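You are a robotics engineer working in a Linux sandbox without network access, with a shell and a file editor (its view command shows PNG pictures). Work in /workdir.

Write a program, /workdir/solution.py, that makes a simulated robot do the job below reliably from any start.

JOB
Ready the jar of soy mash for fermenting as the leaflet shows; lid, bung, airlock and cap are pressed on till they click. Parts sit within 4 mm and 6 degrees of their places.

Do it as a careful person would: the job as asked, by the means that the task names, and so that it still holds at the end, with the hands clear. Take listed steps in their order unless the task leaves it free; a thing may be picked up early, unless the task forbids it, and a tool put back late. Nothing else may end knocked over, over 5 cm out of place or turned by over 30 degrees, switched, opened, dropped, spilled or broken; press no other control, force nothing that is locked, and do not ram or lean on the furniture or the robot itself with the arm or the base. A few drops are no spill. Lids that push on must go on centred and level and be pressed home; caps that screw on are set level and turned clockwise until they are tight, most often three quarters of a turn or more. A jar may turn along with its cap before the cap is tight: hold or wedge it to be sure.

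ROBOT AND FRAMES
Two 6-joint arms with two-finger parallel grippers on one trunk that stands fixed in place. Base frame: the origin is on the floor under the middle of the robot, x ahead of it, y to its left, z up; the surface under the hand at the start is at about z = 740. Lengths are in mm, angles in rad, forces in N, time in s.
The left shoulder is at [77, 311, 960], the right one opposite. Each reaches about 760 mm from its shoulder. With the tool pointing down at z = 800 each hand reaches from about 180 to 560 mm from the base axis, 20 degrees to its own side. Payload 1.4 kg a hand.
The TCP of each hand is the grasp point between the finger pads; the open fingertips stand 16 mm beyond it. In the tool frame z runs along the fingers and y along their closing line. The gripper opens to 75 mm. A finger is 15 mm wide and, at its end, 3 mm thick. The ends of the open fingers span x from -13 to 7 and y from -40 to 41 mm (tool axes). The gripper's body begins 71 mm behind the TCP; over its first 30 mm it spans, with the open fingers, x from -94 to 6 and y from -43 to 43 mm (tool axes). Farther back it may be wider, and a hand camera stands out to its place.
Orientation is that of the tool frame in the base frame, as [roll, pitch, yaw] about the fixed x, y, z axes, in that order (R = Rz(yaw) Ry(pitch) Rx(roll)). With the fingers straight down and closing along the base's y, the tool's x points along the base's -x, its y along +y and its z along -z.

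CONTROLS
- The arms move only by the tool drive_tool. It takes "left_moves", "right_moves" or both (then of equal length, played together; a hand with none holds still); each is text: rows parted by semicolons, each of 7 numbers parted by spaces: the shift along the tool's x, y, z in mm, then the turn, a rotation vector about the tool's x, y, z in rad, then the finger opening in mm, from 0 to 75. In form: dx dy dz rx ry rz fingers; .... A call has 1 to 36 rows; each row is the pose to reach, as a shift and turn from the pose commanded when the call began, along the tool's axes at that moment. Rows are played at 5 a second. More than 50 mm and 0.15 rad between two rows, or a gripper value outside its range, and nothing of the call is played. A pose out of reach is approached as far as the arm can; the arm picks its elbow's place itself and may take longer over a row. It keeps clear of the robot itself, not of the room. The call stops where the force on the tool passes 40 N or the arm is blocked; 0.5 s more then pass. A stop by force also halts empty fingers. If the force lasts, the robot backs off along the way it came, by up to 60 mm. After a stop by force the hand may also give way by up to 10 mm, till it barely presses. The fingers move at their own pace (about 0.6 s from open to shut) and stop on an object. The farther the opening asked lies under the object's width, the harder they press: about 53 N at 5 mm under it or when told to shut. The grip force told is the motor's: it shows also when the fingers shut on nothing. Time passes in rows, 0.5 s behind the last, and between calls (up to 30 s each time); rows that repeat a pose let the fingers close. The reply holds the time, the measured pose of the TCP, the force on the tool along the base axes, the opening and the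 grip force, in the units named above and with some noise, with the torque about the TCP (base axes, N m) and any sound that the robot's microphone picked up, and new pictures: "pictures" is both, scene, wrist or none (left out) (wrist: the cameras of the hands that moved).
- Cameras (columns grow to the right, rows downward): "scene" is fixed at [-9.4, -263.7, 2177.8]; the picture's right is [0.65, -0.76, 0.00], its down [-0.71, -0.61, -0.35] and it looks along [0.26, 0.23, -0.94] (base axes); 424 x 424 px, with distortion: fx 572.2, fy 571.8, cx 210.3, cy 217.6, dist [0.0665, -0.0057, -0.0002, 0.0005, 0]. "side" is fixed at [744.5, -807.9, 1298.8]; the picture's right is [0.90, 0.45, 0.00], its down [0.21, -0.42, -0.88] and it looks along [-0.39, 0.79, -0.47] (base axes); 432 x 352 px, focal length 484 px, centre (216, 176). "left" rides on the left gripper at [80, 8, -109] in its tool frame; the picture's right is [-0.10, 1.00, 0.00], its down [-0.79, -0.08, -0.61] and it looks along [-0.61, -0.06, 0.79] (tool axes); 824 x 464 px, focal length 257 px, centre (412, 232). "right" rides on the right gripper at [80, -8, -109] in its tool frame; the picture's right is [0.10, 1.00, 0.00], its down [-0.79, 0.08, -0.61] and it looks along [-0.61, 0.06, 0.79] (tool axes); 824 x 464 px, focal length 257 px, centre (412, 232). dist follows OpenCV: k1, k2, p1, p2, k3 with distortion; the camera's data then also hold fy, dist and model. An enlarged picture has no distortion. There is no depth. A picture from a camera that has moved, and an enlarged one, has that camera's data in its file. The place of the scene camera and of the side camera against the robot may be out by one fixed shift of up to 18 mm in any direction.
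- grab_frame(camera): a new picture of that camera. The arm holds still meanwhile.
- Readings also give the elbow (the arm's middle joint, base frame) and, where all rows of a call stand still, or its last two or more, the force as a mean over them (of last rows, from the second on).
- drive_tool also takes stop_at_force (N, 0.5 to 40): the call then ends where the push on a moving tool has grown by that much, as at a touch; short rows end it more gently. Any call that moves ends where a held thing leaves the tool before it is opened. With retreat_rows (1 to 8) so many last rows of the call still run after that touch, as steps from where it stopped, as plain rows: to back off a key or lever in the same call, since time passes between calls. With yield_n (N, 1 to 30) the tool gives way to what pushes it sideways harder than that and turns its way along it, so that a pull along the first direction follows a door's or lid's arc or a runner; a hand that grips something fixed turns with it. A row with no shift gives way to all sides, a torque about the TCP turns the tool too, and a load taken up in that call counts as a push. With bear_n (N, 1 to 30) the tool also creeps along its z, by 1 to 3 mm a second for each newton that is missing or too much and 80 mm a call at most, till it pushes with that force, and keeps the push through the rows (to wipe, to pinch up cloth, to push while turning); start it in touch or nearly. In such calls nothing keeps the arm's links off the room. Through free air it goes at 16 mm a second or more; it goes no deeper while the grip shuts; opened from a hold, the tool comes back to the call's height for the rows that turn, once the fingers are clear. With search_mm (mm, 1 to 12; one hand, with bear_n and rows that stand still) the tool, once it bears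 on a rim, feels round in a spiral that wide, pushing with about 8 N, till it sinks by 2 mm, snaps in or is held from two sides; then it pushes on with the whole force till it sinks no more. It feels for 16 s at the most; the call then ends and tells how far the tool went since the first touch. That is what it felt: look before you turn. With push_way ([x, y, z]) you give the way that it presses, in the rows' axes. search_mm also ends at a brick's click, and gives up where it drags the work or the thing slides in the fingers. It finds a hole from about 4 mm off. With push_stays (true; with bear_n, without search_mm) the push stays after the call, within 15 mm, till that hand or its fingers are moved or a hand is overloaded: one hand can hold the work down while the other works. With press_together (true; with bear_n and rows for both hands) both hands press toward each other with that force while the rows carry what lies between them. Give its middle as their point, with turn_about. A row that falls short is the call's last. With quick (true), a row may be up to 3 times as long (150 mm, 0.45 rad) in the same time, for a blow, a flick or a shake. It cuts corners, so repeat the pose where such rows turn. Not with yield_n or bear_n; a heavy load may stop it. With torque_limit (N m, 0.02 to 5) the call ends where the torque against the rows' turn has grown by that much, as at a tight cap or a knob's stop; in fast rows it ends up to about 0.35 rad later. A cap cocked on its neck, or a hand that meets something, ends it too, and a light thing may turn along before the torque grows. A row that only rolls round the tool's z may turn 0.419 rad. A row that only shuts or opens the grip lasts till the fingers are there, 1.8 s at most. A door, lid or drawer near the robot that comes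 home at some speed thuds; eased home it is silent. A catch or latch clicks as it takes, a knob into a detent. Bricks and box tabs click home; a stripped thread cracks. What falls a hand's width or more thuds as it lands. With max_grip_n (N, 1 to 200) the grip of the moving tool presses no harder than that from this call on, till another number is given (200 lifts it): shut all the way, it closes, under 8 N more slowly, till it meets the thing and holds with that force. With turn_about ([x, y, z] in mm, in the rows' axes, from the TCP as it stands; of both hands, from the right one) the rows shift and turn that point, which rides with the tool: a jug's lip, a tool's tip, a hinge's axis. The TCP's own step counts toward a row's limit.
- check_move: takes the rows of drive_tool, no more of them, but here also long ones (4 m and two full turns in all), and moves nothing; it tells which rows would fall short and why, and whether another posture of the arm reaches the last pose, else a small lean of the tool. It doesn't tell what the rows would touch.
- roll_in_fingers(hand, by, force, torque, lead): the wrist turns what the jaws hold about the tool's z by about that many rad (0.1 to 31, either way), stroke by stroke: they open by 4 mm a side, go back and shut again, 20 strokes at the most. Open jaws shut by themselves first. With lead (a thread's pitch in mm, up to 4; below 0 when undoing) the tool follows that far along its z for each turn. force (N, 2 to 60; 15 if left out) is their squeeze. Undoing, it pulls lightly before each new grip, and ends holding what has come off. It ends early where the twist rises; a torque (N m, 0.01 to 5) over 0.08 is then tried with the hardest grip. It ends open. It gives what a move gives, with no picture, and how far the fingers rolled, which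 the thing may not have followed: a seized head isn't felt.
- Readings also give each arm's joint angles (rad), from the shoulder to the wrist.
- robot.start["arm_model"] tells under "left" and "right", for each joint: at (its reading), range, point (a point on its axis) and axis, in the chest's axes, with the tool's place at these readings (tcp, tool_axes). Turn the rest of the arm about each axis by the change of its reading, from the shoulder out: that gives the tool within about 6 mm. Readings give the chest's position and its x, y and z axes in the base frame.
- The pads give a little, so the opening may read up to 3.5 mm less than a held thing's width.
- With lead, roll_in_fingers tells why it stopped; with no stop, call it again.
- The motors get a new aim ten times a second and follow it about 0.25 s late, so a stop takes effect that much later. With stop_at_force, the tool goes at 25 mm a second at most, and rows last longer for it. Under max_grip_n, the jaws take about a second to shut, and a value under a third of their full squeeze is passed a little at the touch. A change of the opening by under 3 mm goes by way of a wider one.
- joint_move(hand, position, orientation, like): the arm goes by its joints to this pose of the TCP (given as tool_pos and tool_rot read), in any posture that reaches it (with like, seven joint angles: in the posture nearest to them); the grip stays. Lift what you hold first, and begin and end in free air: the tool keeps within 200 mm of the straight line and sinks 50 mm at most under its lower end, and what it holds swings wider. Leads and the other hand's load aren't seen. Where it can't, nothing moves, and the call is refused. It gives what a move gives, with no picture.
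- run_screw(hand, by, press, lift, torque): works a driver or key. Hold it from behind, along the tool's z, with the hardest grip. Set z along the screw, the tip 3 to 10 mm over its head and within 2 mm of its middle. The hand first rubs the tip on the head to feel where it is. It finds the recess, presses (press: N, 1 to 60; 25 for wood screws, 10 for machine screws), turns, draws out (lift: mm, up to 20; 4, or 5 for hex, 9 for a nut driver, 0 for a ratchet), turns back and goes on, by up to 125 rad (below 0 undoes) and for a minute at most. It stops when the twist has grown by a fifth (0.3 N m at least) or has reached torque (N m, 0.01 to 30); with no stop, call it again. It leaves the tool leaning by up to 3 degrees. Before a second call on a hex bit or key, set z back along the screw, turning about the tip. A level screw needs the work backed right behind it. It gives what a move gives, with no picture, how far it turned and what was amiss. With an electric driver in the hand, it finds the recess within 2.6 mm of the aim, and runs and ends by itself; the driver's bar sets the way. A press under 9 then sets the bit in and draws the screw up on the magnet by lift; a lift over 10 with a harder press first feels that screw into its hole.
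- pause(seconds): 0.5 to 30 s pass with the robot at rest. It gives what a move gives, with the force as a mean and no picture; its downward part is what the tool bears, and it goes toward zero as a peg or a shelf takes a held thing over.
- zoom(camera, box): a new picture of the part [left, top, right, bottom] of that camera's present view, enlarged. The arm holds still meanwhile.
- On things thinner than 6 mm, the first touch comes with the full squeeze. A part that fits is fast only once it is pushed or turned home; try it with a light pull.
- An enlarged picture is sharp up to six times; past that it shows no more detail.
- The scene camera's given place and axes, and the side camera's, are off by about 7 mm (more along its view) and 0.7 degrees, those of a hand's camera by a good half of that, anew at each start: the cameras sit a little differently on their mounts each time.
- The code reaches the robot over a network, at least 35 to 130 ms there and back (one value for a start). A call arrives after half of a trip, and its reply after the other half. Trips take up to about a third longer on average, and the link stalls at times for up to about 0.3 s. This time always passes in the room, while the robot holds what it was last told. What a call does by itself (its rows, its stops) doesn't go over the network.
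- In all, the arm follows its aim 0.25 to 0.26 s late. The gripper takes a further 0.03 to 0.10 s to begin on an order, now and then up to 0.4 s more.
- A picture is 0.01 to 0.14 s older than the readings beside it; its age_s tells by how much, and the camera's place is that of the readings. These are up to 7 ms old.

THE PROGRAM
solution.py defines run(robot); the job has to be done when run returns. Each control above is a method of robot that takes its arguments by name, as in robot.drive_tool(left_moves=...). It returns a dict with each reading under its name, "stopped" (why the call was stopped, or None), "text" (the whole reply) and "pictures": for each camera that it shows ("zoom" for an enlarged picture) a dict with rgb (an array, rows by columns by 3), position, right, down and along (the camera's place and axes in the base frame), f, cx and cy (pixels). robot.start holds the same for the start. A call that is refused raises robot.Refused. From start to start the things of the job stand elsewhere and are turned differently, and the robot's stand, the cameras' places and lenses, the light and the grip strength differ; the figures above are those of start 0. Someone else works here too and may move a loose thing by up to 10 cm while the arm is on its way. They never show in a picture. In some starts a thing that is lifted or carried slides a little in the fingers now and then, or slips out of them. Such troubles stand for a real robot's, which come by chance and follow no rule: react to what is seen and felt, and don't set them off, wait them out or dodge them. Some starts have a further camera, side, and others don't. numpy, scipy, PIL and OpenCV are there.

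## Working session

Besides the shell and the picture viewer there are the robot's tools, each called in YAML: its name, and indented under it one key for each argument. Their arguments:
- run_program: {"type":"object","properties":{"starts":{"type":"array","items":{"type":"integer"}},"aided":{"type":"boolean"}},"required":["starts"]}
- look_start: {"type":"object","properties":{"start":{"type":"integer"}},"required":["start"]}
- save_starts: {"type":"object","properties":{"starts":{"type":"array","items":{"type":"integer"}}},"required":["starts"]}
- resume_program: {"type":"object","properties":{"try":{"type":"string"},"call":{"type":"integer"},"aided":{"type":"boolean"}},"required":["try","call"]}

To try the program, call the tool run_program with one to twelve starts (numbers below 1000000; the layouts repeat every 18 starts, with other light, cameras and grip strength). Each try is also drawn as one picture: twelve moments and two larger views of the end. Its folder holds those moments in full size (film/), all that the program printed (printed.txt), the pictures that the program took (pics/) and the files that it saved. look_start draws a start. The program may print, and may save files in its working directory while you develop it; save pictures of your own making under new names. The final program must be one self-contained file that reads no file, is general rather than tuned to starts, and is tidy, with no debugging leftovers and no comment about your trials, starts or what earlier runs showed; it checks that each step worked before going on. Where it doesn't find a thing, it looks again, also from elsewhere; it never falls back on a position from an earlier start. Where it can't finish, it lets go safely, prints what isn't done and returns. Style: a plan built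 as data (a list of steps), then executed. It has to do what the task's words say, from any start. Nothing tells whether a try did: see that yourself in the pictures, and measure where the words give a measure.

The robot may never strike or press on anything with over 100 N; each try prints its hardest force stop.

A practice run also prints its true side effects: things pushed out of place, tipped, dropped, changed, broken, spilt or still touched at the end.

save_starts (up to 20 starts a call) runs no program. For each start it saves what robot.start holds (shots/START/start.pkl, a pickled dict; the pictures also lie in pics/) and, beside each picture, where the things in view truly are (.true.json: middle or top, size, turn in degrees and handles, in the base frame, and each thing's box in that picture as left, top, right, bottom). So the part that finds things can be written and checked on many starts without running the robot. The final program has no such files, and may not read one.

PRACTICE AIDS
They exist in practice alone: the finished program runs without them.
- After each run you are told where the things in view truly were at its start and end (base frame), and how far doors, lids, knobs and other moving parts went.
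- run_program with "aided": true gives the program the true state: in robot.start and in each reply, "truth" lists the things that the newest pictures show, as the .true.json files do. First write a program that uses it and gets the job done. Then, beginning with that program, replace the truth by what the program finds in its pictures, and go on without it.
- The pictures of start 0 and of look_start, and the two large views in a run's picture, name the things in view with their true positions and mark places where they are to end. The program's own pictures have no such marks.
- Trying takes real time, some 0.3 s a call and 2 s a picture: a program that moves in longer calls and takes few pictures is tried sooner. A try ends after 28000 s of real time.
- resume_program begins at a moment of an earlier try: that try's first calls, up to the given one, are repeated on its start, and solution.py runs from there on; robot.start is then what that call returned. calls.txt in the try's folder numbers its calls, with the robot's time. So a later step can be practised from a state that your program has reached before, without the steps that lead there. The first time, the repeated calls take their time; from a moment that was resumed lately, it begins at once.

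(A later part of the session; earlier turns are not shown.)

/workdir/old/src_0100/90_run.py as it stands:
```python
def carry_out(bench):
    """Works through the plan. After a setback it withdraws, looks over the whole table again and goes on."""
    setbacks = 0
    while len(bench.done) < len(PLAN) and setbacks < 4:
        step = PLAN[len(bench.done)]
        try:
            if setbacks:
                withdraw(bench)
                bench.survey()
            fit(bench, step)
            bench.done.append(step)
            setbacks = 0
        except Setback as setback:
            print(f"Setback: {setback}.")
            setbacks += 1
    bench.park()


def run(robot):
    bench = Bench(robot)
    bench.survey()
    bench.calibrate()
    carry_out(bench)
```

```bash
cd /workdir && cat src/25_shapes.py src/80_work.py src/90_run.py
```

```text
# ---------------------------------------------------------------------------------- the things and the plan

def tube(inner, outer, low, high):
    return [(inner, low), (outer, low), (outer, high), (inner, high)]


@dataclass
class Colour:
    """A colour against the table's: the logarithms of red to green, blue to green and brightness."""

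    mean: tuple
    spread: tuple

    def likeness(self, tints):
        return (1 / (1 + (((tints - np.float32(self.mean)) / np.float32(self.spread)) ** 2).sum(-1) ** 2))


@dataclass
class Site:
    """Where the fingers take a part: at a height on its axis, or so far aside of it; and how wide it is there."""

    height: float
    width: float
    aside: float = 0.0
    cost: float = 0.0


@dataclass(eq=False)
class Thing:
    """A thing on the table; rests lists the tilts, in degrees, at which it can lie there."""

    name: str
    shape: Shape
    colour: Colour
    weight: float = 0.0
    sites: tuple = ()
    rests: tuple = (0,)


@dataclass
class Press:
    """How a part is pressed till it clicks: at which height on it, with the fingers how far apart, and the forces to try."""

    height: float
    span: float
    forces: tuple


@dataclass
class Step:
    """Puts a part on the axis of its base. The heights are those of the part's foot over the base's foot."""

    part: Thing
    base: Thing
    entry: float  # where it could first touch
    seat: float  # where it is home
    slide: float = 0.0  # how far above its seat it may be let go
    press: Press = None  # for a part that clicks home

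    def __str__(self):
        return f"fit the {self.part.name} to the {self.base.name}"

    @property
    def depth(self):
        """How far the part must be led in."""
        return self.entry - self.seat - self.slide


CLOTH = Colour((0, 0, -0.05), (0.06, 0.06, 0.6))
WOOD = Colour((0.19, -0.14, 0.15), (0.14, 0.12, 0.4))
WHITE = Colour((0.14, 0.08, 0.3), (0.09, 0.09, 0.35))
BROWN = Colour((0.5, -0.35, -0.6), (0.3, 0.25, 0.5))
GREY = Colour((0.155, 0.025, -0.03), (0.07, 0.06, 0.3))

JAR = Thing("jar", Shape(tube(53.2, 54, 63, 73), tube(0, 49.7, 4.5, 67.5)), Colour((0.38, -0.13, -0.4), (0.3, 0.25, 0.5)))
GLASS = Shape([(0, 0), (54, 0), (54, 100.5), (46.5, 100.5), (46.5, 120), (43, 120), (43, 67.5), (0, 67.5)])
TOWER = Shape(tube(0, 30, -70, 22))  # the room left round the capped airlock, which a light knock unlatches
SLEEVE = Thing("sleeve", Shape(tube(2.8, 8, 10, 75.5)), Colour((0.1, 0.05, 0.1), (0.15, 0.12, 0.6)))
SLEEVE_OFFSET = 79.2
LOW_POST = Thing("low post", Shape(tube(5, 12, 0, 20)), BROWN)
HIGH_POST = Thing("high post", Shape(tube(3, 10, 0, 40)), BROWN)
PLATE = Thing("pressing plate", Shape([(0, 0), (39.5, 0), (41.5, 2), (41.5, 5), (6, 5), (6, 46), (5, 47), (0, 47)]),
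              WHITE, 0.36, (Site(39, 12),))
WEIGHTS = [Thing(name, Shape([(6.9, 0), (27, 0), (27, 16), (7.9, 16), (6.9, 15)]), GREY, 0.77, (Site(15, 54),))
           for name in ("first weight", "second weight")]
RING = Thing("sealing ring", Shape([(49, 0), (53.8, 0), (53.8, 9), (48, 9), (48, 1)]),
             Colour((0.75, -0.53, -0.4), (0.3, 0.22, 0.5)), 0.2, (Site(11.5, 6, 51), Site(11.5, 6, -51)))
LID = Thing("lid", Shape([(10.3, 10), (47.5, 10), (47.5, 0), (52.5, 0), (52.5, 14), (25, 14), (25, 30), (11.1, 30), (10.3, 29.2)]),
            WHITE, 0.85, (Site(25, 50),))
BUNG = Thing("bung", Shape([(4.9, 0), (9.2, 0), (10, 0.8), (10, 11), (15, 11), (15, 22), (5.5, 22), (4.9, 21.4)]),
             Colour((0.14, 0.08, -1.4), (0.15, 0.15, 0.7)), 0.1, (Site(21.5, 30), Site(17, 30, cost=1)), (0, 90, 180))
AIRLOCK = Thing("airlock", Shape([(0, 0), (3.35, 0), (4.55, 1.2), (4.55, 20.6), (17, 20.6), (17, 66), (14, 66), (14, 24), (0, 24)],
                                 clear=True),
                Colour((0.07, 0.09, -0.08), (0.09, 0.07, 0.35)), 0.18, (Site(50, 34), Site(42, 34, cost=1)), (0, 90, 180))
FLOAT = Thing("float", Shape([(0, 0), (11, 0), (11, 27), (10, 28), (0, 28)]),
              Colour((-0.55, -0.4, -0.1), (0.38, 0.25, 0.6)), 0.05, (Site(25, 22), Site(17, 22, cost=1)), (0, 90))
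CAP = Thing("cap", Shape([(0, 10), (17.5, 10), (17.5, 0), (21, 0), (21, 13), (20, 14), (0, 14)]),
            Colour((1.15, -0.08, -0.9), (0.55, 0.25, 0.7)), 0.1, (Site(11.5, 42), Site(7, 42, cost=1)), (0, 90, 180))
THERMOMETER = Thing("thermometer", Shape([(0, 0), (1, 0), (2.5, 3.5), (2.5, 54), (15, 54), (16, 55), (16, 66.2), (15, 67.2), (0, 67.2)]),
                    Colour((0.14, 0.05, -0.1), (0.09, 0.1, 0.9)), 0.25, (Site(60.5, 32), Site(40, 5, cost=2), Site(28, 5, cost=3)), (76, 90, 180))

PLAN = [
    Step(PLATE, JAR, entry=120, seat=65.5, slide=8),
    Step(WEIGHTS[0], PLATE, entry=47, seat=5, slide=28),
    Step(WEIGHTS[1], PLATE, entry=47, seat=21, slide=16),
    Step(RING, JAR, entry=120, seat=100.5, slide=19),
    Step(LID, JAR, entry=120, seat=110, slide=2, press=Press(30, 30, (11, 16, 20, 24))),
    Step(BUNG, LID, entry=30, seat=20, slide=4, press=Press(22, 16, (4, 7, 11, 16))),
    Step(AIRLOCK, BUNG, entry=22, seat=2, slide=8, press=Press(56, 0, (2.5, 4, 6, 9))),
    Step(FLOAT, AIRLOCK, entry=66, seat=30, slide=30),
    Step(CAP, AIRLOCK, entry=66, seat=56, slide=5, press=Press(14, 0, (2.5, 4, 6, 9))),
    Step(THERMOMETER, SLEEVE, entry=75.5, seat=21.5, slide=36),
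]
# ---------------------------------------------------------------------------------- the work

def take(bench, step):
    """Measures a part from close by and picks it up; gives the transfer that this begins."""
    part = step.part
    for _ in range(4):
        before = bench.pose(part)
        bench.suspect = before.at(part.shape.middle)
        transfer = plan_transfer(bench, step)
        arm = transfer.arm
        bench.tried.append(transfer.pick)
        bench.move(arm, raised(transfer.pick))
        if part not in bench.look(arm, [part], loose=True):
            raise Setback(f"the {part.name} is not where it was")
        bench.suspect = None
        change = misfit(before, bench.pose(part))
        if length(change[:3]) < 6 and length(change[3:]) < 6 * DEGREE:
            break
    tool, site = transfer.pick.carried(before, bench.pose(part)), transfer.hold.site
    arm.opening = site.width + GAPE
    arm.glide(raised(tool, 30))
    arm.glide(tool, 5)
    arm.settle(tool, GRIP_POINT, 1.0)
    if not arm.grips(site):
        raise Setback(f"the fingers missed the {part.name}")
    arm.load, arm.load_seat, arm.hold, arm.misses = part, arm.tool.inverse() * bench.pose(part), transfer.hold, 0
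    lift_load(bench, arm)
    bench.forget_clicks()
    return transfer


def lift_load(bench, arm):
    """Lifts the load clear of all things; one that does not come along is let go."""
    part = arm.load
    if not arm.comes_loose():
        release(bench, arm)
        raise Setback(f"the {part.name} is stuck")
    bench.lift(arm, 25)


def resume(bench, step):
    """The transfer that goes on with a part still in a hand. One that cannot be fitted, or made out, is laid down."""
    for arm in bench.arms:
        if arm.load:
            for cost, tool in rate_places(bench, arm, step, [arm.hold] if arm.misses < 2 else []).values():
                return Transfer(cost, arm, arm.hold, arm.tool, tool)
            put_aside(bench, arm)
    return None


def release(bench, arm):
    """Lets go of the load, opening as far as there is room, and lifts the hand off it."""
    part, obstacles = arm.load, bench.obstacles(without=arm.load)
    bench.marks[part] = Landmark(bench.pose(part), 5, 5, 0.15)
    arm.load = None
    roomy = [gape for gape in (14, 20) if clearance(hand_cloud(arm.width + gape), [arm.tool], obstacles)[0] > 3]
    arm.set_fingers(arm.width + max(roomy, default=8))
    if arm.width < arm.opening - 4:
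        raise Setback(f"the fingers do not open from the {part.name}")
    bench.lift(arm, 25)


def lay_down(bench, arm, tool):
    bench.move(arm, raised(tool))
    arm.glide(tool, 5)
    release(bench, arm)


def put_aside(bench, arm):
    """Lays the load on bare table."""
    places = [place for pose in staging_poses(bench, arm, arm.load)
              for place in rate_holds(bench, arm, arm.load, pose, [arm.hold]).values()]
    if not places:
        raise Setback(f"there is no room for the {arm.load.name}")
    lay_down(bench, arm, min(places, key=lambda place: place[0])[1])


def watch(bench, arm, step, doubt):
    """Measures the held part and its base afresh with both hands' cameras; where these disagree, again and more widely."""
    expected, things = bench.pose(step.base).position, [step.base, step.part]
    for first, doubt, witnesses in (arm, doubt, 2), (arm.partner, doubt + 3, 2), (arm, doubt + 5, 1):
        bench.marks[step.part] = Landmark(bench.pose(step.part), doubt, doubt, 1.5 * DEGREE * doubt)
        bench.stand(step.base, expected, doubt)
        looks = [bench.look(hand, things) for hand in (first, first.partner)]
        quality = {thing: max(found.get(thing, 0) for found in looks) for thing in things}
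        if min(quality.values()) > 0.6 and sum(step.part in found for found in looks) >= witnesses:
            arm.load_seat = arm.tool.inverse() * bench.marks[step.part].pose
            return bench.shift_assembly(step.base, bench.pose(step.base).position - expected)
    missing = min(things, key=quality.get)
    if missing is step.base:
        del bench.marks[missing]
    else:
        arm.misses += 1
    raise Setback(f"the {missing.name} is not to be seen")


def tool_for(bench, arm, pose):
    """The tool pose that brings the load to a pose."""
    return arm.tool.carried(bench.pose(arm.load), pose)


def align(bench, arm, step):
    """Brings the held part upright and centred, just over the mouth of its base."""
    for tolerance in 0.6, 0.7, 0.8, 1.0, 1.2, 1.5, 2.0:
        goal = tool_for(bench, arm, over_base(bench, step, step.entry + 4))
        if length(goal.position - arm.tool.position) > 4:
            arm.glide(goal, 4)
        arm.settle(goal, arm.load_seat.position)
        watch(bench, arm, step, 1.5)
        miss = misfit(bench.pose(step.part), over_base(bench, step, step.entry + 4))
        if length(miss[:2]) < tolerance and -4 < miss[2] < 3 and length(miss[3:]) < 2.5 * DEGREE:
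            return
    raise Setback(f"the {step.part.name} does not come into line")


def lower(bench, arm, step):
    """Lowers the held part into its base and tells whether it went in.

    A part that clicks stops short of its catch; any other goes as deep as there is room for the fingers.
    """
    def depth():
        return over_base(bench, step, step.entry).position[2] - bench.pose(step.part).position[2]

    depths = step.depth + np.arange(1 if step.press else step.slide + 1)
    tools = [tool_for(bench, arm, over_base(bench, step, height)) for height in step.entry - depths]
    gaps = clearance(hand_cloud(arm.width + 9), [tool.moved(-5 * UP) for tool in tools], bench.obstacles(without=step.part))
    last = max(np.cumprod(gaps > 0).sum() - 1, 0)
    for _ in range(3):
        if depths[last] - depth() > 10 and depth() > 2:
            arm.glide(tools[last], 3)
        elif depths[last] - depth() > 1.5:
            arm.dip(min(depths[last] - depth(), 8))
    return depth() > min(depths[last] / 2, depths[last] - 2.5)


def approach(bench, step, transfer):
    """Takes the working hand over the base of a step, and the other to where it can watch."""
    bench.tried.append(transfer.place)
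    bench.move(transfer.arm, transfer.place.moved(UP * (step.depth + 25)))
    bench.move(transfer.arm.partner, watch_post(bench, step, transfer))


def insert(bench, step, transfer):
    """Carries the held part to its base, puts it in and lets go."""
    arm = transfer.arm
    approach(bench, step, transfer)
    watch(bench, arm, step, 5)
    arm.glide(tool_for(bench, arm, over_base(bench, step, step.entry + 14)))
    for _ in range(4):
        align(bench, arm, step)
        if lower(bench, arm, step) or not arm.comes_loose():
            return release(bench, arm)
        arm.glide(tool_for(bench, arm, over_base(bench, step, step.entry + 10)), 4)
        watch(bench, arm, step, 3)
    raise Setback(f"the {step.part.name} does not go in")


def check(bench, arm, step, proud=0.0):
    """Measures whether a part sits in its place, or at most so far proud of it; a no is measured twice.

    A part that is not seen on its base at all is no longer among the known things.
    """
    for hands, doubt in ((arm, arm.partner), 2.5), ((arm.partner, arm), 6):
        expected = over_base(bench, step, step.seat + proud / 3)
        bench.marks[step.part] = Landmark(expected, doubt, doubt + proud / 3, 1.5 * DEGREE * doubt)
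        quality = max(bench.look(hand, [step.part, step.base]).get(step.part, 0) for hand in hands)
        miss = misfit(over_base(bench, step, step.seat), bench.pose(step.part))
        seen = quality > 0.6 and miss[2] > -4
        if seen and length(miss[:2]) < 4 and miss[2] < 3 + proud and length(miss[3:]) < (8 if proud else 5) * DEGREE:
            return True
    if not seen:
        del bench.marks[step.part]
    return False


def poise(bench, arm, step):
    """Brings a hand over a part at a pitch at which its fingertips can reach into a cup, unless it stands so."""
    if not 26 * DEGREE < np.pi - arm.tool.tilt < 46 * DEGREE:
        holds = [Hold(Site(step.part.shape.height + 20, step.press.span), pitch * DEGREE) for pitch in (36, 42, 48)]
        for _, tool in list(rate_holds(bench, arm, step.part, over_base(bench, step, step.seat), holds, hover=25).values())[:1]:
            bench.move(arm, tool)
            bench.look(arm, [step.part, step.base])


def press_home(bench, arm, step):
    """Presses on the middle of a part with the fingertips, harder each time, until it clicks.

    A grip or a push off the middle could pry the bung loose at the moment when a part above it snaps in.
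    """
    poise(bench, arm, step)
    arm.set_fingers(step.press.span)
    for height, tolerance in (step.part.shape.height + 9, 1.5), (step.press.height + 4, 0.6):
        over = arm.tool.moved(bench.pose(step.part).at(height) - arm.tool.outward(FINGERTIP))
        arm.glide(over, 4)
        arm.settle(over, FINGERTIP, tolerance)
    arm.dip(arm.tool.outward(FINGERTIP)[2] - over_base(bench, step, step.seat).at(step.press.height)[2])
    for force in step.press.forces:
        if not bench.clicked:
            with contextlib.suppress(Setback):
                arm.press(force)
    bench.lift(arm, 20)


def secure(bench, arm, step):
    """Tells whether a part that was let go is home: seen in its place, or heard to click when pressed there."""
    if not step.press:
        return check(bench, arm, step)
    if not bench.clicked and check(bench, arm, step, step.entry - step.seat - 4.5):
        press_home(bench, arm, step)
    if bench.clicked:
        bench.stand(step.part, over_base(bench, step, step.seat).position)
    return bench.clicked


def inspect(bench, step):
    """Takes both hands to where they see the place of a part, and gives the one that could press on it."""
    bench.marks[step.part] = Landmark(over_base(bench, step, step.seat))
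    places = [Transfer(cost, arm, hold, tool, tool) for arm in bench.arms
              for hold, (cost, tool) in rate_places(bench, arm, step, possible_holds(step.part)).items()]
    if not places:
        raise Setback(f"the {step.base.name} is out of reach")
    transfer = min(places, key=lambda place: place.cost)
    approach(bench, step, transfer)
    return transfer.arm


def fit(bench, step):
    """Does one step of the plan. A part that is nowhere on the table may be in its place already."""
    bench.seek(step.base)
    if step.part not in bench.marks and secure(bench, inspect(bench, step), step):
        return
    bench.seek(step.part)
    for _ in range(5):
        transfer = resume(bench, step) or take(bench, step)
        if not transfer.final:
            lay_down(bench, transfer.arm, transfer.place)
            continue
        insert(bench, step, transfer)
        if secure(bench, transfer.arm, step):
            return
        if step.part not in bench.marks:
            break
    raise Setback(f"the {step.part.name} does not stay in its place")


def withdraw(bench):
    """Frees the hands after a setback. A part that is still well held stays in its hand."""
    for arm in bench.arms:
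        if arm.load and not arm.grips(arm.hold.site):
            del bench.marks[arm.load]
            arm.load = None
        if arm.load:
            lift_load(bench, arm)
            continue
        if arm.opening == 0:
            arm.set_fingers(arm.width + 8)
        bench.lift(arm, 10)
# ---------------------------------------------------------------------------------- the job

TROUBLES = Setback, ValueError, ArithmeticError, cv2.error


def persist(bench, action, *arguments):
    """Tries an action until it works, and tells whether it did. Each new try starts from a fresh survey."""
    for setbacks in range(6):
        try:
            if setbacks:
                withdraw(bench)
                bench.survey()
            action(bench, *arguments)
            return True
        except (*TROUBLES, bench.robot.Refused) as trouble:
            print(f"Setback: {trouble}.")
    return False


def prepare(bench):
    if bench.overview is None:
        bench.survey()
    bench.calibrate()
    bench.seek(JAR)


def finish(bench):
    """Lays down what a hand still holds, and takes both hands clear."""
    for arm in bench.arms:
        if arm.load:
            put_aside(bench, arm)
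    bench.park()


def carry_out(bench, plan):
    for step in plan:
        if not persist(bench, fit, step):
            return
        bench.complete(step)


def report(bench, cleared):
    undone = [str(step) for step in PLAN[len(bench.done):]]
    if sum(arm.latches for arm in bench.arms) < sum(bool(step.press) for step in bench.done):
        undone.append("press home a part that was heard to pop loose again")
    if not cleared:
        undone.append("take the hands clear")
    print("Not done: " + "; ".join(undone) + "." if undone else "The jar is ready.")


def run(robot):
    bench = Bench(robot)
    if persist(bench, prepare):
        carry_out(bench, PLAN)
    report(bench, persist(bench, finish))
```

```bash
cd /workdir && cat src/50_arm.py src/70_planning.py
```

```text
# ---------------------------------------------------------------------------------- arms

GRIP_POINT = np.array([1.0, 0.0, 10.0])
FINGERTIP = np.array([6.0, 0.0, 16.0])
PALM = Shape(tube(0, 65, 0, 200))
PALM_SEAT = Pose([-44, 0, -271])
CAMERA_HOUSING = Shape(tube(0, 22, 0, 28))
CAMERA_HOUSING_SEAT = Pose([85, 0, -131])
TRUNK = [(Box(326, 960, 236), Pose([0, 0, TABLE]))] + [
    (Shape(tube(0, 64, 0, 270)), Pose([x, y, TABLE])) for x, y in ((60, 300), (0, 0), (60, -300))]
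ARM_THICKNESS = 112


def hand_cloud(opening):
    """Points all over a hand, in the tool's frame."""
    sections = [Fingers(opening).section(side, back) for side in (1, -1) for back in (0, 4, 8, 13, 19, 26, 35, 46, 60, 78)]
    fingers = [np.linspace(corners[:2], corners[2:], int(np.ptp(corners[:, 0]) / 9) + 2).reshape(-1, 3) for corners in sections]
    heels = [(x, side * (opening / 2 + y), z) for x, z in ((-66, -42), (-80, -46), (-96, -49), (-96, -60))
             for side in (1, -1) for y in (0, 12)]
    palm = itertools.product(np.linspace(-94, 8, 6), np.linspace(-58, 58, 7), (-71, -103, -135))
    camera = itertools.product((25, 48, 71, 99), (-20, 0, 20), (-103, -131))
    wrist = itertools.product((-80, -8), (-40, 0, 40), (-170, -220, -270))
    return np.vstack([*fingers, *heels, *palm, *camera, *wrist])


HAND_SWEEP = np.vstack([hand_cloud(opening) for opening in (0, 38, 75)])
HAND = Cloud(HAND_SWEEP)


def hand_screens(tool):
    return [(PALM, tool * PALM_SEAT), (CAMERA_HOUSING, tool * CAMERA_HOUSING_SEAT)]


class Arm:
    """Moves one arm to true tool poses, making up for its calibration and its joints' friction."""

    STIFFNESS = np.array([80, 80, 80, 10, 10, 10]) * 1000.0
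    FRICTION = np.array([4.5, 14, 10, 9, 7, 6]) * 1e-3
    LEVERS = np.array([500, 450, 400, 300, 250, 200])
    SHOULDER = np.eye(6)[1]

    def __init__(self, robot, side):
        self.robot, self.side, self.partner = robot, side, None
        self.rig = ArmRig(robot.start, side)
        self.chain = self.rig.chain
        self.ways = np.ones(6)
        self.kicks = np.tile(1.4 * self.FRICTION, (2, 1))
        self.opening = 75.0
        self.clicked, self.latches = False, 0
        self.load = self.load_seat = self.hold = None
        self.misses = 0  # how often the cameras have failed to make out the load
        self.outward = 1 if side == "left" else -1
        self.parking = Pose([280, 450 * self.outward, 990], tool_rotation(0, 0))
        self.lookouts = [Pose([x, y * self.outward, 940], tool_rotation(azimuth * self.outward * DEGREE, pitch * DEGREE))
                         for x, y, azimuth, pitch in ((420, 330, 0, 12), (340, 260, 15, 30), (420, 170, -35, 28))]
        self.read(robot.start)
        self.command, self.adrift = self.reading, True

    def anchor(self):
        """Commands the very pose that was last read, so that the rows to come have a known origin."""
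        angles = Rotation.from_matrix(self.reading.rotation).as_euler("xyz")
        with contextlib.suppress(self.robot.Refused):
            reply = self.robot.joint_move(hand=self.side, position=self.reading.position.tolist(),
                                          orientation=angles.tolist(), like=np.insert(self.joints, 2, 0).tolist())
            self.command, self.adrift = self.reading, False
            self.read(reply)

    def read(self, reply):
        rotation = Rotation.from_euler("xyz", reply[self.side + "_tool_rot"]).as_matrix()
        self.reading = Pose(reply[self.side + "_tool_pos"], rotation)
        coarse = np.array(reply[self.side + "_joint angles"])[Chain.JOINTS]
        self.joints = self.chain.inverse(self.reading, coarse)
        self.width = reply[self.side + "_gripper_width"]
        self.force = np.array(reply[self.side + "_wrist_force"])
        snaps = reply["text"].count("snap") + reply["text"].count("click")
        self.clicked |= snaps > 0
        self.latches += snaps - reply["text"].count("pop")

    @property
    def true_joints(self):
        return self.rig.true_joints(self.joints, self.ways)

    @property
    def posture(self):
        return self.joints.copy(), self.ways.copy()

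    @property
    def tool(self):
        return self.chain.forward(self.true_joints)[0]

    @property
    def cloud(self):
        """Points on the hand and its load, in the tool's frame."""
        if self.load is None:
            return hand_cloud(self.opening)
        return np.vstack([hand_cloud(self.width), self.load_seat.outward(self.load.shape.skin)])

    def elbow_room(self, joints, links):
        """The room that the arm would have at some joint angles, beside the links of the other."""
        return length(self.chain.links(joints)[:, None] - links).min() - ARM_THICKNESS

    def bearing(self, joints, point, force):
        """By how much the soft joints must be aimed past their places to lift a point of the tool with a force."""
        return self.chain.forward(joints, point)[1][2] * force / self.STIFFNESS

    def send(self, aims):
        """Plays the motors' aims, one a row, with the load's weight made up for and long steps divided."""
        if self.load:
            aims = [aim + self.bearing(aim, self.load_seat.at(self.load.shape.middle), self.load.weight) for aim in aims]
        poses, commands = [], [self.chain.forward(aim.clip(self.chain.low + 0.01, self.chain.high - 0.01))[0] for aim in aims]
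        for before, after in zip([self.command] + commands, commands):
            step = before.step_to(after)
            count = int(max(length(step[:3]) / 48, length(step[3:]) / 0.14)) + 1
            poses += [before.toward(after, i / count) for i in range(1, count)] + [after]
        for first in range(0, len(poses), 36):
            batch = poses[first:first + 36]
            steps = [self.command.inverse() * pose for pose in batch]
            rows = [np.r_[step.position, turn_vector(step.rotation), self.opening] for step in steps]
            text = "; ".join(" ".join(f"{number:.5f}" for number in row) for row in rows)
            try:
                reply = self.robot.drive_tool(**{self.side + "_moves": text})
            except self.robot.Refused as refusal:
                raise Setback(f"the {self.side} arm refused a move: {refusal}") from refusal
            self.read(reply)
            if reply["stopped"] or "out of reach" in reply["text"]:
                for arm in self, self.partner:  # a stop leaves both commanded to where they are
                    arm.command, arm.adrift = arm.reading, True
                raise Setback(f"the {self.side} arm did not get there ({reply['stopped'] or 'out of reach'})")
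            self.command = batch[-1]

    def follow(self, path):
        """Leads the joints through true angles, each aimed past its goal by its friction while it moves."""
        last, aims, lead = self.true_joints, [], np.zeros(6)
        for joints in path:
            moving = abs(joints - last) > 3e-3
            self.ways = np.where(moving, np.sign(joints - last), self.ways)
            last, lead = np.where(moving, joints, last), np.where(moving, self.ways * self.FRICTION, lead)
            aims.append(self.rig.read_joints(joints, self.ways) + lead)
        self.send(aims + [aims[-1], aims[-1] - lead])

    def reach(self, goal):
        """The true joint angles for a tool pose, or None if it lies beyond comfortable reach."""
        joints = self.chain.solve(goal)
        return joints if joints is not None and self.chain.spare(joints - self.rig.values[:6]).min() > 0.08 else None

    def nearest(self, goal, joints):
        """The true joint angles, within the limits, that come nearest to a tool pose."""
        zeros = self.rig.values[:6]
        return self.chain.inverse(goal, joints, self.chain.low + zeros + 0.04, self.chain.high + zeros - 0.04)

    def travel(self, stations):
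        """Goes through some sets of joint angles, easing in and out of each."""
        if self.adrift:
            self.anchor()
        path = []
        for start, end in zip([self.true_joints] + stations, stations):
            shares = np.linspace(0, 1, int(length((end - start) * self.LEVERS) / 25) + 3)[1:]
            path += [start + (end - start) * share ** 2 * (3 - 2 * share) for share in shares]
        self.follow(path)

    def glide(self, goal, pace=8.0):
        """Goes to a pose along a straight line."""
        tool, joints, path = self.tool, self.true_joints, []
        distance = length(tool.step_to(goal) * [1, 1, 1, 200, 200, 200])
        for share in np.linspace(0, 1, int(distance / pace) + 2)[1:]:
            joints = self.nearest(tool.toward(goal, share), joints)
            path.append(joints)
        self.follow(path)

    def settle(self, goal, point, tolerance=0.4):
        """Brings a point of the tool onto its goal, sideways exactly. Shoulder and wrist alone make the last steps."""
        aim, fine = self.joints.copy(), [1, 3, 4]
        for _ in range(12):
            tool, jacobian = self.chain.forward(self.true_joints, point)
            miss, step = (tool * Pose(point)).step_to(goal * Pose(point)), np.zeros(6)
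            if length(miss[:2]) > 5 or length(miss[3:5]) > 1.8 * DEGREE:
                step = np.linalg.solve(jacobian, miss + [0, 0, 2, 0, 0, 0])
                aim = self.joints + step
            elif length(miss[:2]) > tolerance or not -3 < miss[2] < 2:
                step[fine] = np.linalg.lstsq(jacobian[:3, fine], miss[:3], rcond=0.05)[0]
                step *= abs(step) * length(jacobian[:3].T) > [0, 2, 0, 0.6 * tolerance, 0.6 * tolerance, 0]
                aim[fine] = (self.joints + step)[fine]
            if not step.any():
                return
            self.kick(aim, step)

    def kick(self, aim, step):
        """Moves sticking joints by a small step to their aim, with a short pulse whose size is learnt."""
        before, which = self.joints, ((step > 0).astype(int), np.arange(6))
        self.send([aim + np.sign(step) * self.kicks[which], aim, aim])
        gone = self.joints - before
        self.ways = np.where(abs(gone) > 4e-3, np.sign(gone), self.ways)
        short = np.clip((step - gone) * np.sign(step), -0.005, 0.005)
        self.kicks[which] = np.clip(self.kicks[which] + short, 0, 3 * self.FRICTION)

    def dip(self, depth):
        """Lowers the fingertips by the shoulder alone, while the other joints stick."""
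        rate = -self.chain.forward(self.true_joints, FINGERTIP)[1][2] @ self.SHOULDER
        step = self.SHOULDER * (depth / rate + self.FRICTION)
        self.ways[self.SHOULDER > 0] = 1
        self.send([self.joints + step * share for share in np.linspace(0, 1, int(depth / 2) + 4)[1:]])

    def press(self, force):
        """Bears straight down with the fingertips, led by the shoulder, with a force that swells and fades."""
        push, slip = self.bearing(self.true_joints, FINGERTIP, -force), self.SHOULDER * self.FRICTION
        swell = [self.joints + push * share + slip for share in np.linspace(0, 1.25, 11).clip(max=1)]
        fade = [self.joints + push * share - slip for share in np.linspace(0.8, -0.2, 6).clip(0)]
        self.send(swell + fade + [self.joints])

    def comes_loose(self):
        """Lifts the load a little, which is a light pull if it is fast, and tells whether it came along."""
        start = self.tool
        self.glide(start.moved(16 * UP), 4)
        return self.tool.position[2] > start.position[2] + 6

    def set_fingers(self, opening):
        self.opening = float(np.clip(opening, 0, 75))
        self.send([self.joints] * 2)

    def grips(self, site):
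        """Shuts the fingers and tells whether they have something as wide as a site between them."""
        self.set_fingers(0)
        return max(site.width - 5, 0.8) < self.width < site.width + 2
# ---------------------------------------------------------------------------------- planning

GAPE = 10.0  # by how much the fingers stand wider than a part, before they take it
AWKWARD = 12.0  # the cost from which it may pay to lay a part down and take it anew


@dataclass(frozen=True, eq=False)
class Hold:
    """A way to hold a part: at a site, with the tool pitched against the part's axis."""

    site: Site
    pitch: float

    def tool(self, pose, spin):
        rotation = pose.rotation @ tool_rotation(spin, self.pitch)
        return Pose(pose.at(self.site.height) + rotation @ ([0, self.site.aside, 0] - GRIP_POINT), rotation)


@dataclass
class Transfer:
    """Which arm takes a part how, and the tool's poses where it picks it up and lets it go."""

    cost: float
    arm: Arm
    hold: Hold
    pick: Pose
    place: Pose
    final: bool = True


def possible_holds(part):
    """The holds in which only the pads touch the part."""
    holds = [Hold(site, pitch * DEGREE) for site in part.sites for pitch in range(-180, 180, 6)]
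    lifted = Pose(UP * 1000)
    return [hold for hold in holds
            if clearance(hand_cloud(hold.site.width + GAPE), [hold.tool(lifted, 0.0)], [(part.shape, lifted)])[0] > 0]


def likeness(tool, other):
    """One for the same tool pose, fading within some 40 mm and 20 degrees."""
    return np.exp(8 * ((tool.rotation * other.rotation).sum() - 3) - (length(tool.position - other.position) / 40) ** 2)


def rate_holds(bench, arm, part, pose, holds, gape=GAPE, hover=HOVER):
    """For each hold that can be had with a part at a pose: its cost and the tool's pose, at the best spin."""
    spins = np.arctan2(pose.axis[1], pose.axis[0]) + all_round(30)
    obstacles = [(body, frame) for body, frame in bench.obstacles(without=part)
                 if length(frame.position - pose.position) < 260 + body.size]
    rated = {}
    for hold in holds:
        tools, costs = [], []
        for tool in (hold.tool(pose, spin) for spin in spins):
            if tool.axis[2] > -0.03 or abs(tool.rotation[2, 1]) > 0.45:
                continue
            joints = arm.reach(tool)
            above = None if joints is None else arm.reach(raised(tool, hover))
            if above is not None:
                spare = np.minimum(arm.chain.spare(joints), arm.chain.spare(above)).clip(0.05)
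                tools.append(tool)
                costs.append(((0.15 / spare) ** 2).sum() + 0.4 * (joints[4] - np.pi / 2) ** 2 + 0.2 * joints[5] ** 2
                             + (tool.rotation[2, 1] / 0.3) ** 2 + (min(tool.position[1] * arm.outward - 50, 0) / 120) ** 2
                             + 2 * sum(likeness(tool, tried) for tried in bench.tried))
        if tools:
            cloud = hand_cloud(hold.site.width + gape)
            gaps = clearance(cloud, tools + [raised(tool, 20) for tool in tools], obstacles).reshape(2, -1).min(0)
            costs = np.where(gaps > 0, costs + 4 / (2 + abs(gaps)), np.inf)
            if np.isfinite(costs.min()):
                rated[hold] = costs.min(), tools[costs.argmin()]
    return rated


def over_base(bench, step, height):
    """The upright pose of a step's part over the mouth of its base, with its foot at a height."""
    return Pose(bench.pose(step.base).at(step.entry) + UP * (height - step.entry))


def staging_poses(bench, arm, part):
    """Poses in which a part could be laid down on bare table, to be taken anew."""
    obstacles = bench.obstacles(without=part)
    places = [np.array([x, y * arm.outward, TABLE]) for x in (280, 330, 380, 430) for y in range(0, 560, 40)]
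    room = [min(body.distance(frame.inward(place + 8 * UP + 55 * heading(all_round(12)))).min()
                for body, frame in obstacles) for place in places]
    places = [place for place, gap in zip(places, room) if gap > 25]
    places.sort(key=lambda place: length(place - [340, 330 * arm.outward, TABLE]))
    return [resting(part.shape, place, axis, TABLE + 1) for place in places[:12:3] for axis in tilted_axes(part.rests, 12)]


def rate_places(bench, arm, step, holds):
    """For each hold in which an arm can do a step: its cost and the tool's pose where the part may be let go."""
    rated = rate_holds(bench, arm, step.part, over_base(bench, step, step.seat + step.slide), holds, 6, step.depth + 35)
    return {hold: (cost + hold.site.cost + ((hold.pitch - 0.6) / 0.35) ** 2, tool) for hold, (cost, tool) in rated.items()}


def plan_transfer(bench, step):
    """The best way to bring a part to its place; if no one hold serves at both ends, to a better pose on the table."""
    part, holds = step.part, possible_holds(step.part)
    places = {arm: rate_places(bench, arm, step, holds) for arm in bench.arms}
    transfers = [Transfer(cost + places[arm][hold][0], arm, hold, tool, places[arm][hold][1]) for arm in bench.arms
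                 for hold, (cost, tool) in rate_holds(bench, arm, part, bench.pose(part), places[arm]).items()]
    for arm in bench.arms if all(transfer.cost > AWKWARD for transfer in transfers) else []:
        picks = rate_holds(bench, arm, part, bench.pose(part), holds)
        for pose in staging_poses(bench, arm, part) if picks else []:
            onward = [cost + places[heir][hold][0] for heir in bench.arms
                      for hold, (cost, _) in rate_holds(bench, heir, part, pose, places[heir]).items()]
            for hold, (cost, tool) in (rate_holds(bench, arm, part, pose, picks) if onward else {}).items():
                cost += picks[hold][0] + min(onward) + AWKWARD / 2
                transfers.append(Transfer(cost, arm, hold, picks[hold][1], tool, final=False))
    if not transfers:
        raise Setback(f"the {part.name} cannot be taken as it lies")
    return min(transfers, key=lambda transfer: transfer.cost)


def share_seen(eye, points, screens):
    return 1 - np.any([body.hides(pose.inward(eye), pose.inward(points)) for body, pose in screens], 0).mean()


def watch_post(bench, step, transfer):
    """A pose for the free hand from which it sees the part meet its base, across the working hand's view."""
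    worker, watcher, part, base = transfer.arm, transfer.arm.partner, step.part.shape, step.base.shape
    held, working = over_base(bench, step, step.entry + 3), transfer.place.moved(UP * (step.depth + 3))
    screens = [(body, pose) for body, pose in bench.screens(step.base) if body is not part]
    screens += hand_screens(working) + [(Fingers(transfer.hold.site.width), working)]
    sights = [(held.outward(part.skin), screens)] + [
        (bench.pose(step.base).outward(base.skin[base.skin[:, 2] >= share * base.height]), screens + [(part, held)])
        for share in (0, 0.7)]
    passed = transfer.place, working, worker.tool, raised(working)
    obstacles = bench.obstacles() + [(HAND, tool) for tool in passed]
    links = np.vstack([worker.chain.links(worker.nearest(tool, worker.true_joints)) for tool in passed])
    own_view = unit(held.position - (working * worker.rig.seat).position)
    posts = []
    for azimuth, elevation, distance in itertools.product(np.arange(-130, 31, 10) * DEGREE * watcher.outward,
                                                          np.array([18, 28, 38, 50]) * DEGREE, (300, 360)):
        view = heading(azimuth) * np.cos(elevation) - UP * np.sin(elevation)
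        eye, rotation = held.position - distance * view, tool_rotation(azimuth, 58 * DEGREE - elevation)
        tool = Pose(eye - rotation @ watcher.rig.seat.position, rotation)
        joints = watcher.reach(tool)
        if joints is None or min(clearance(hand_cloud(75), [tool], obstacles)[0], watcher.elbow_room(joints, links)) < 20:
            continue
        seen = np.prod([0.05 + share_seen(eye, points, hiding) for points, hiding in sights])
        effort = distance / 2000 + length(tool.position - watcher.tool.position) / 5000
        posts.append((seen * length(np.cross(own_view, view)) * np.cos(elevation) * np.exp(-2 * effort), tool))
    if not posts:
        raise Setback(f"there is no place from which to watch the {step.base.name}")
    return most_promising(posts, 1)[0]
```

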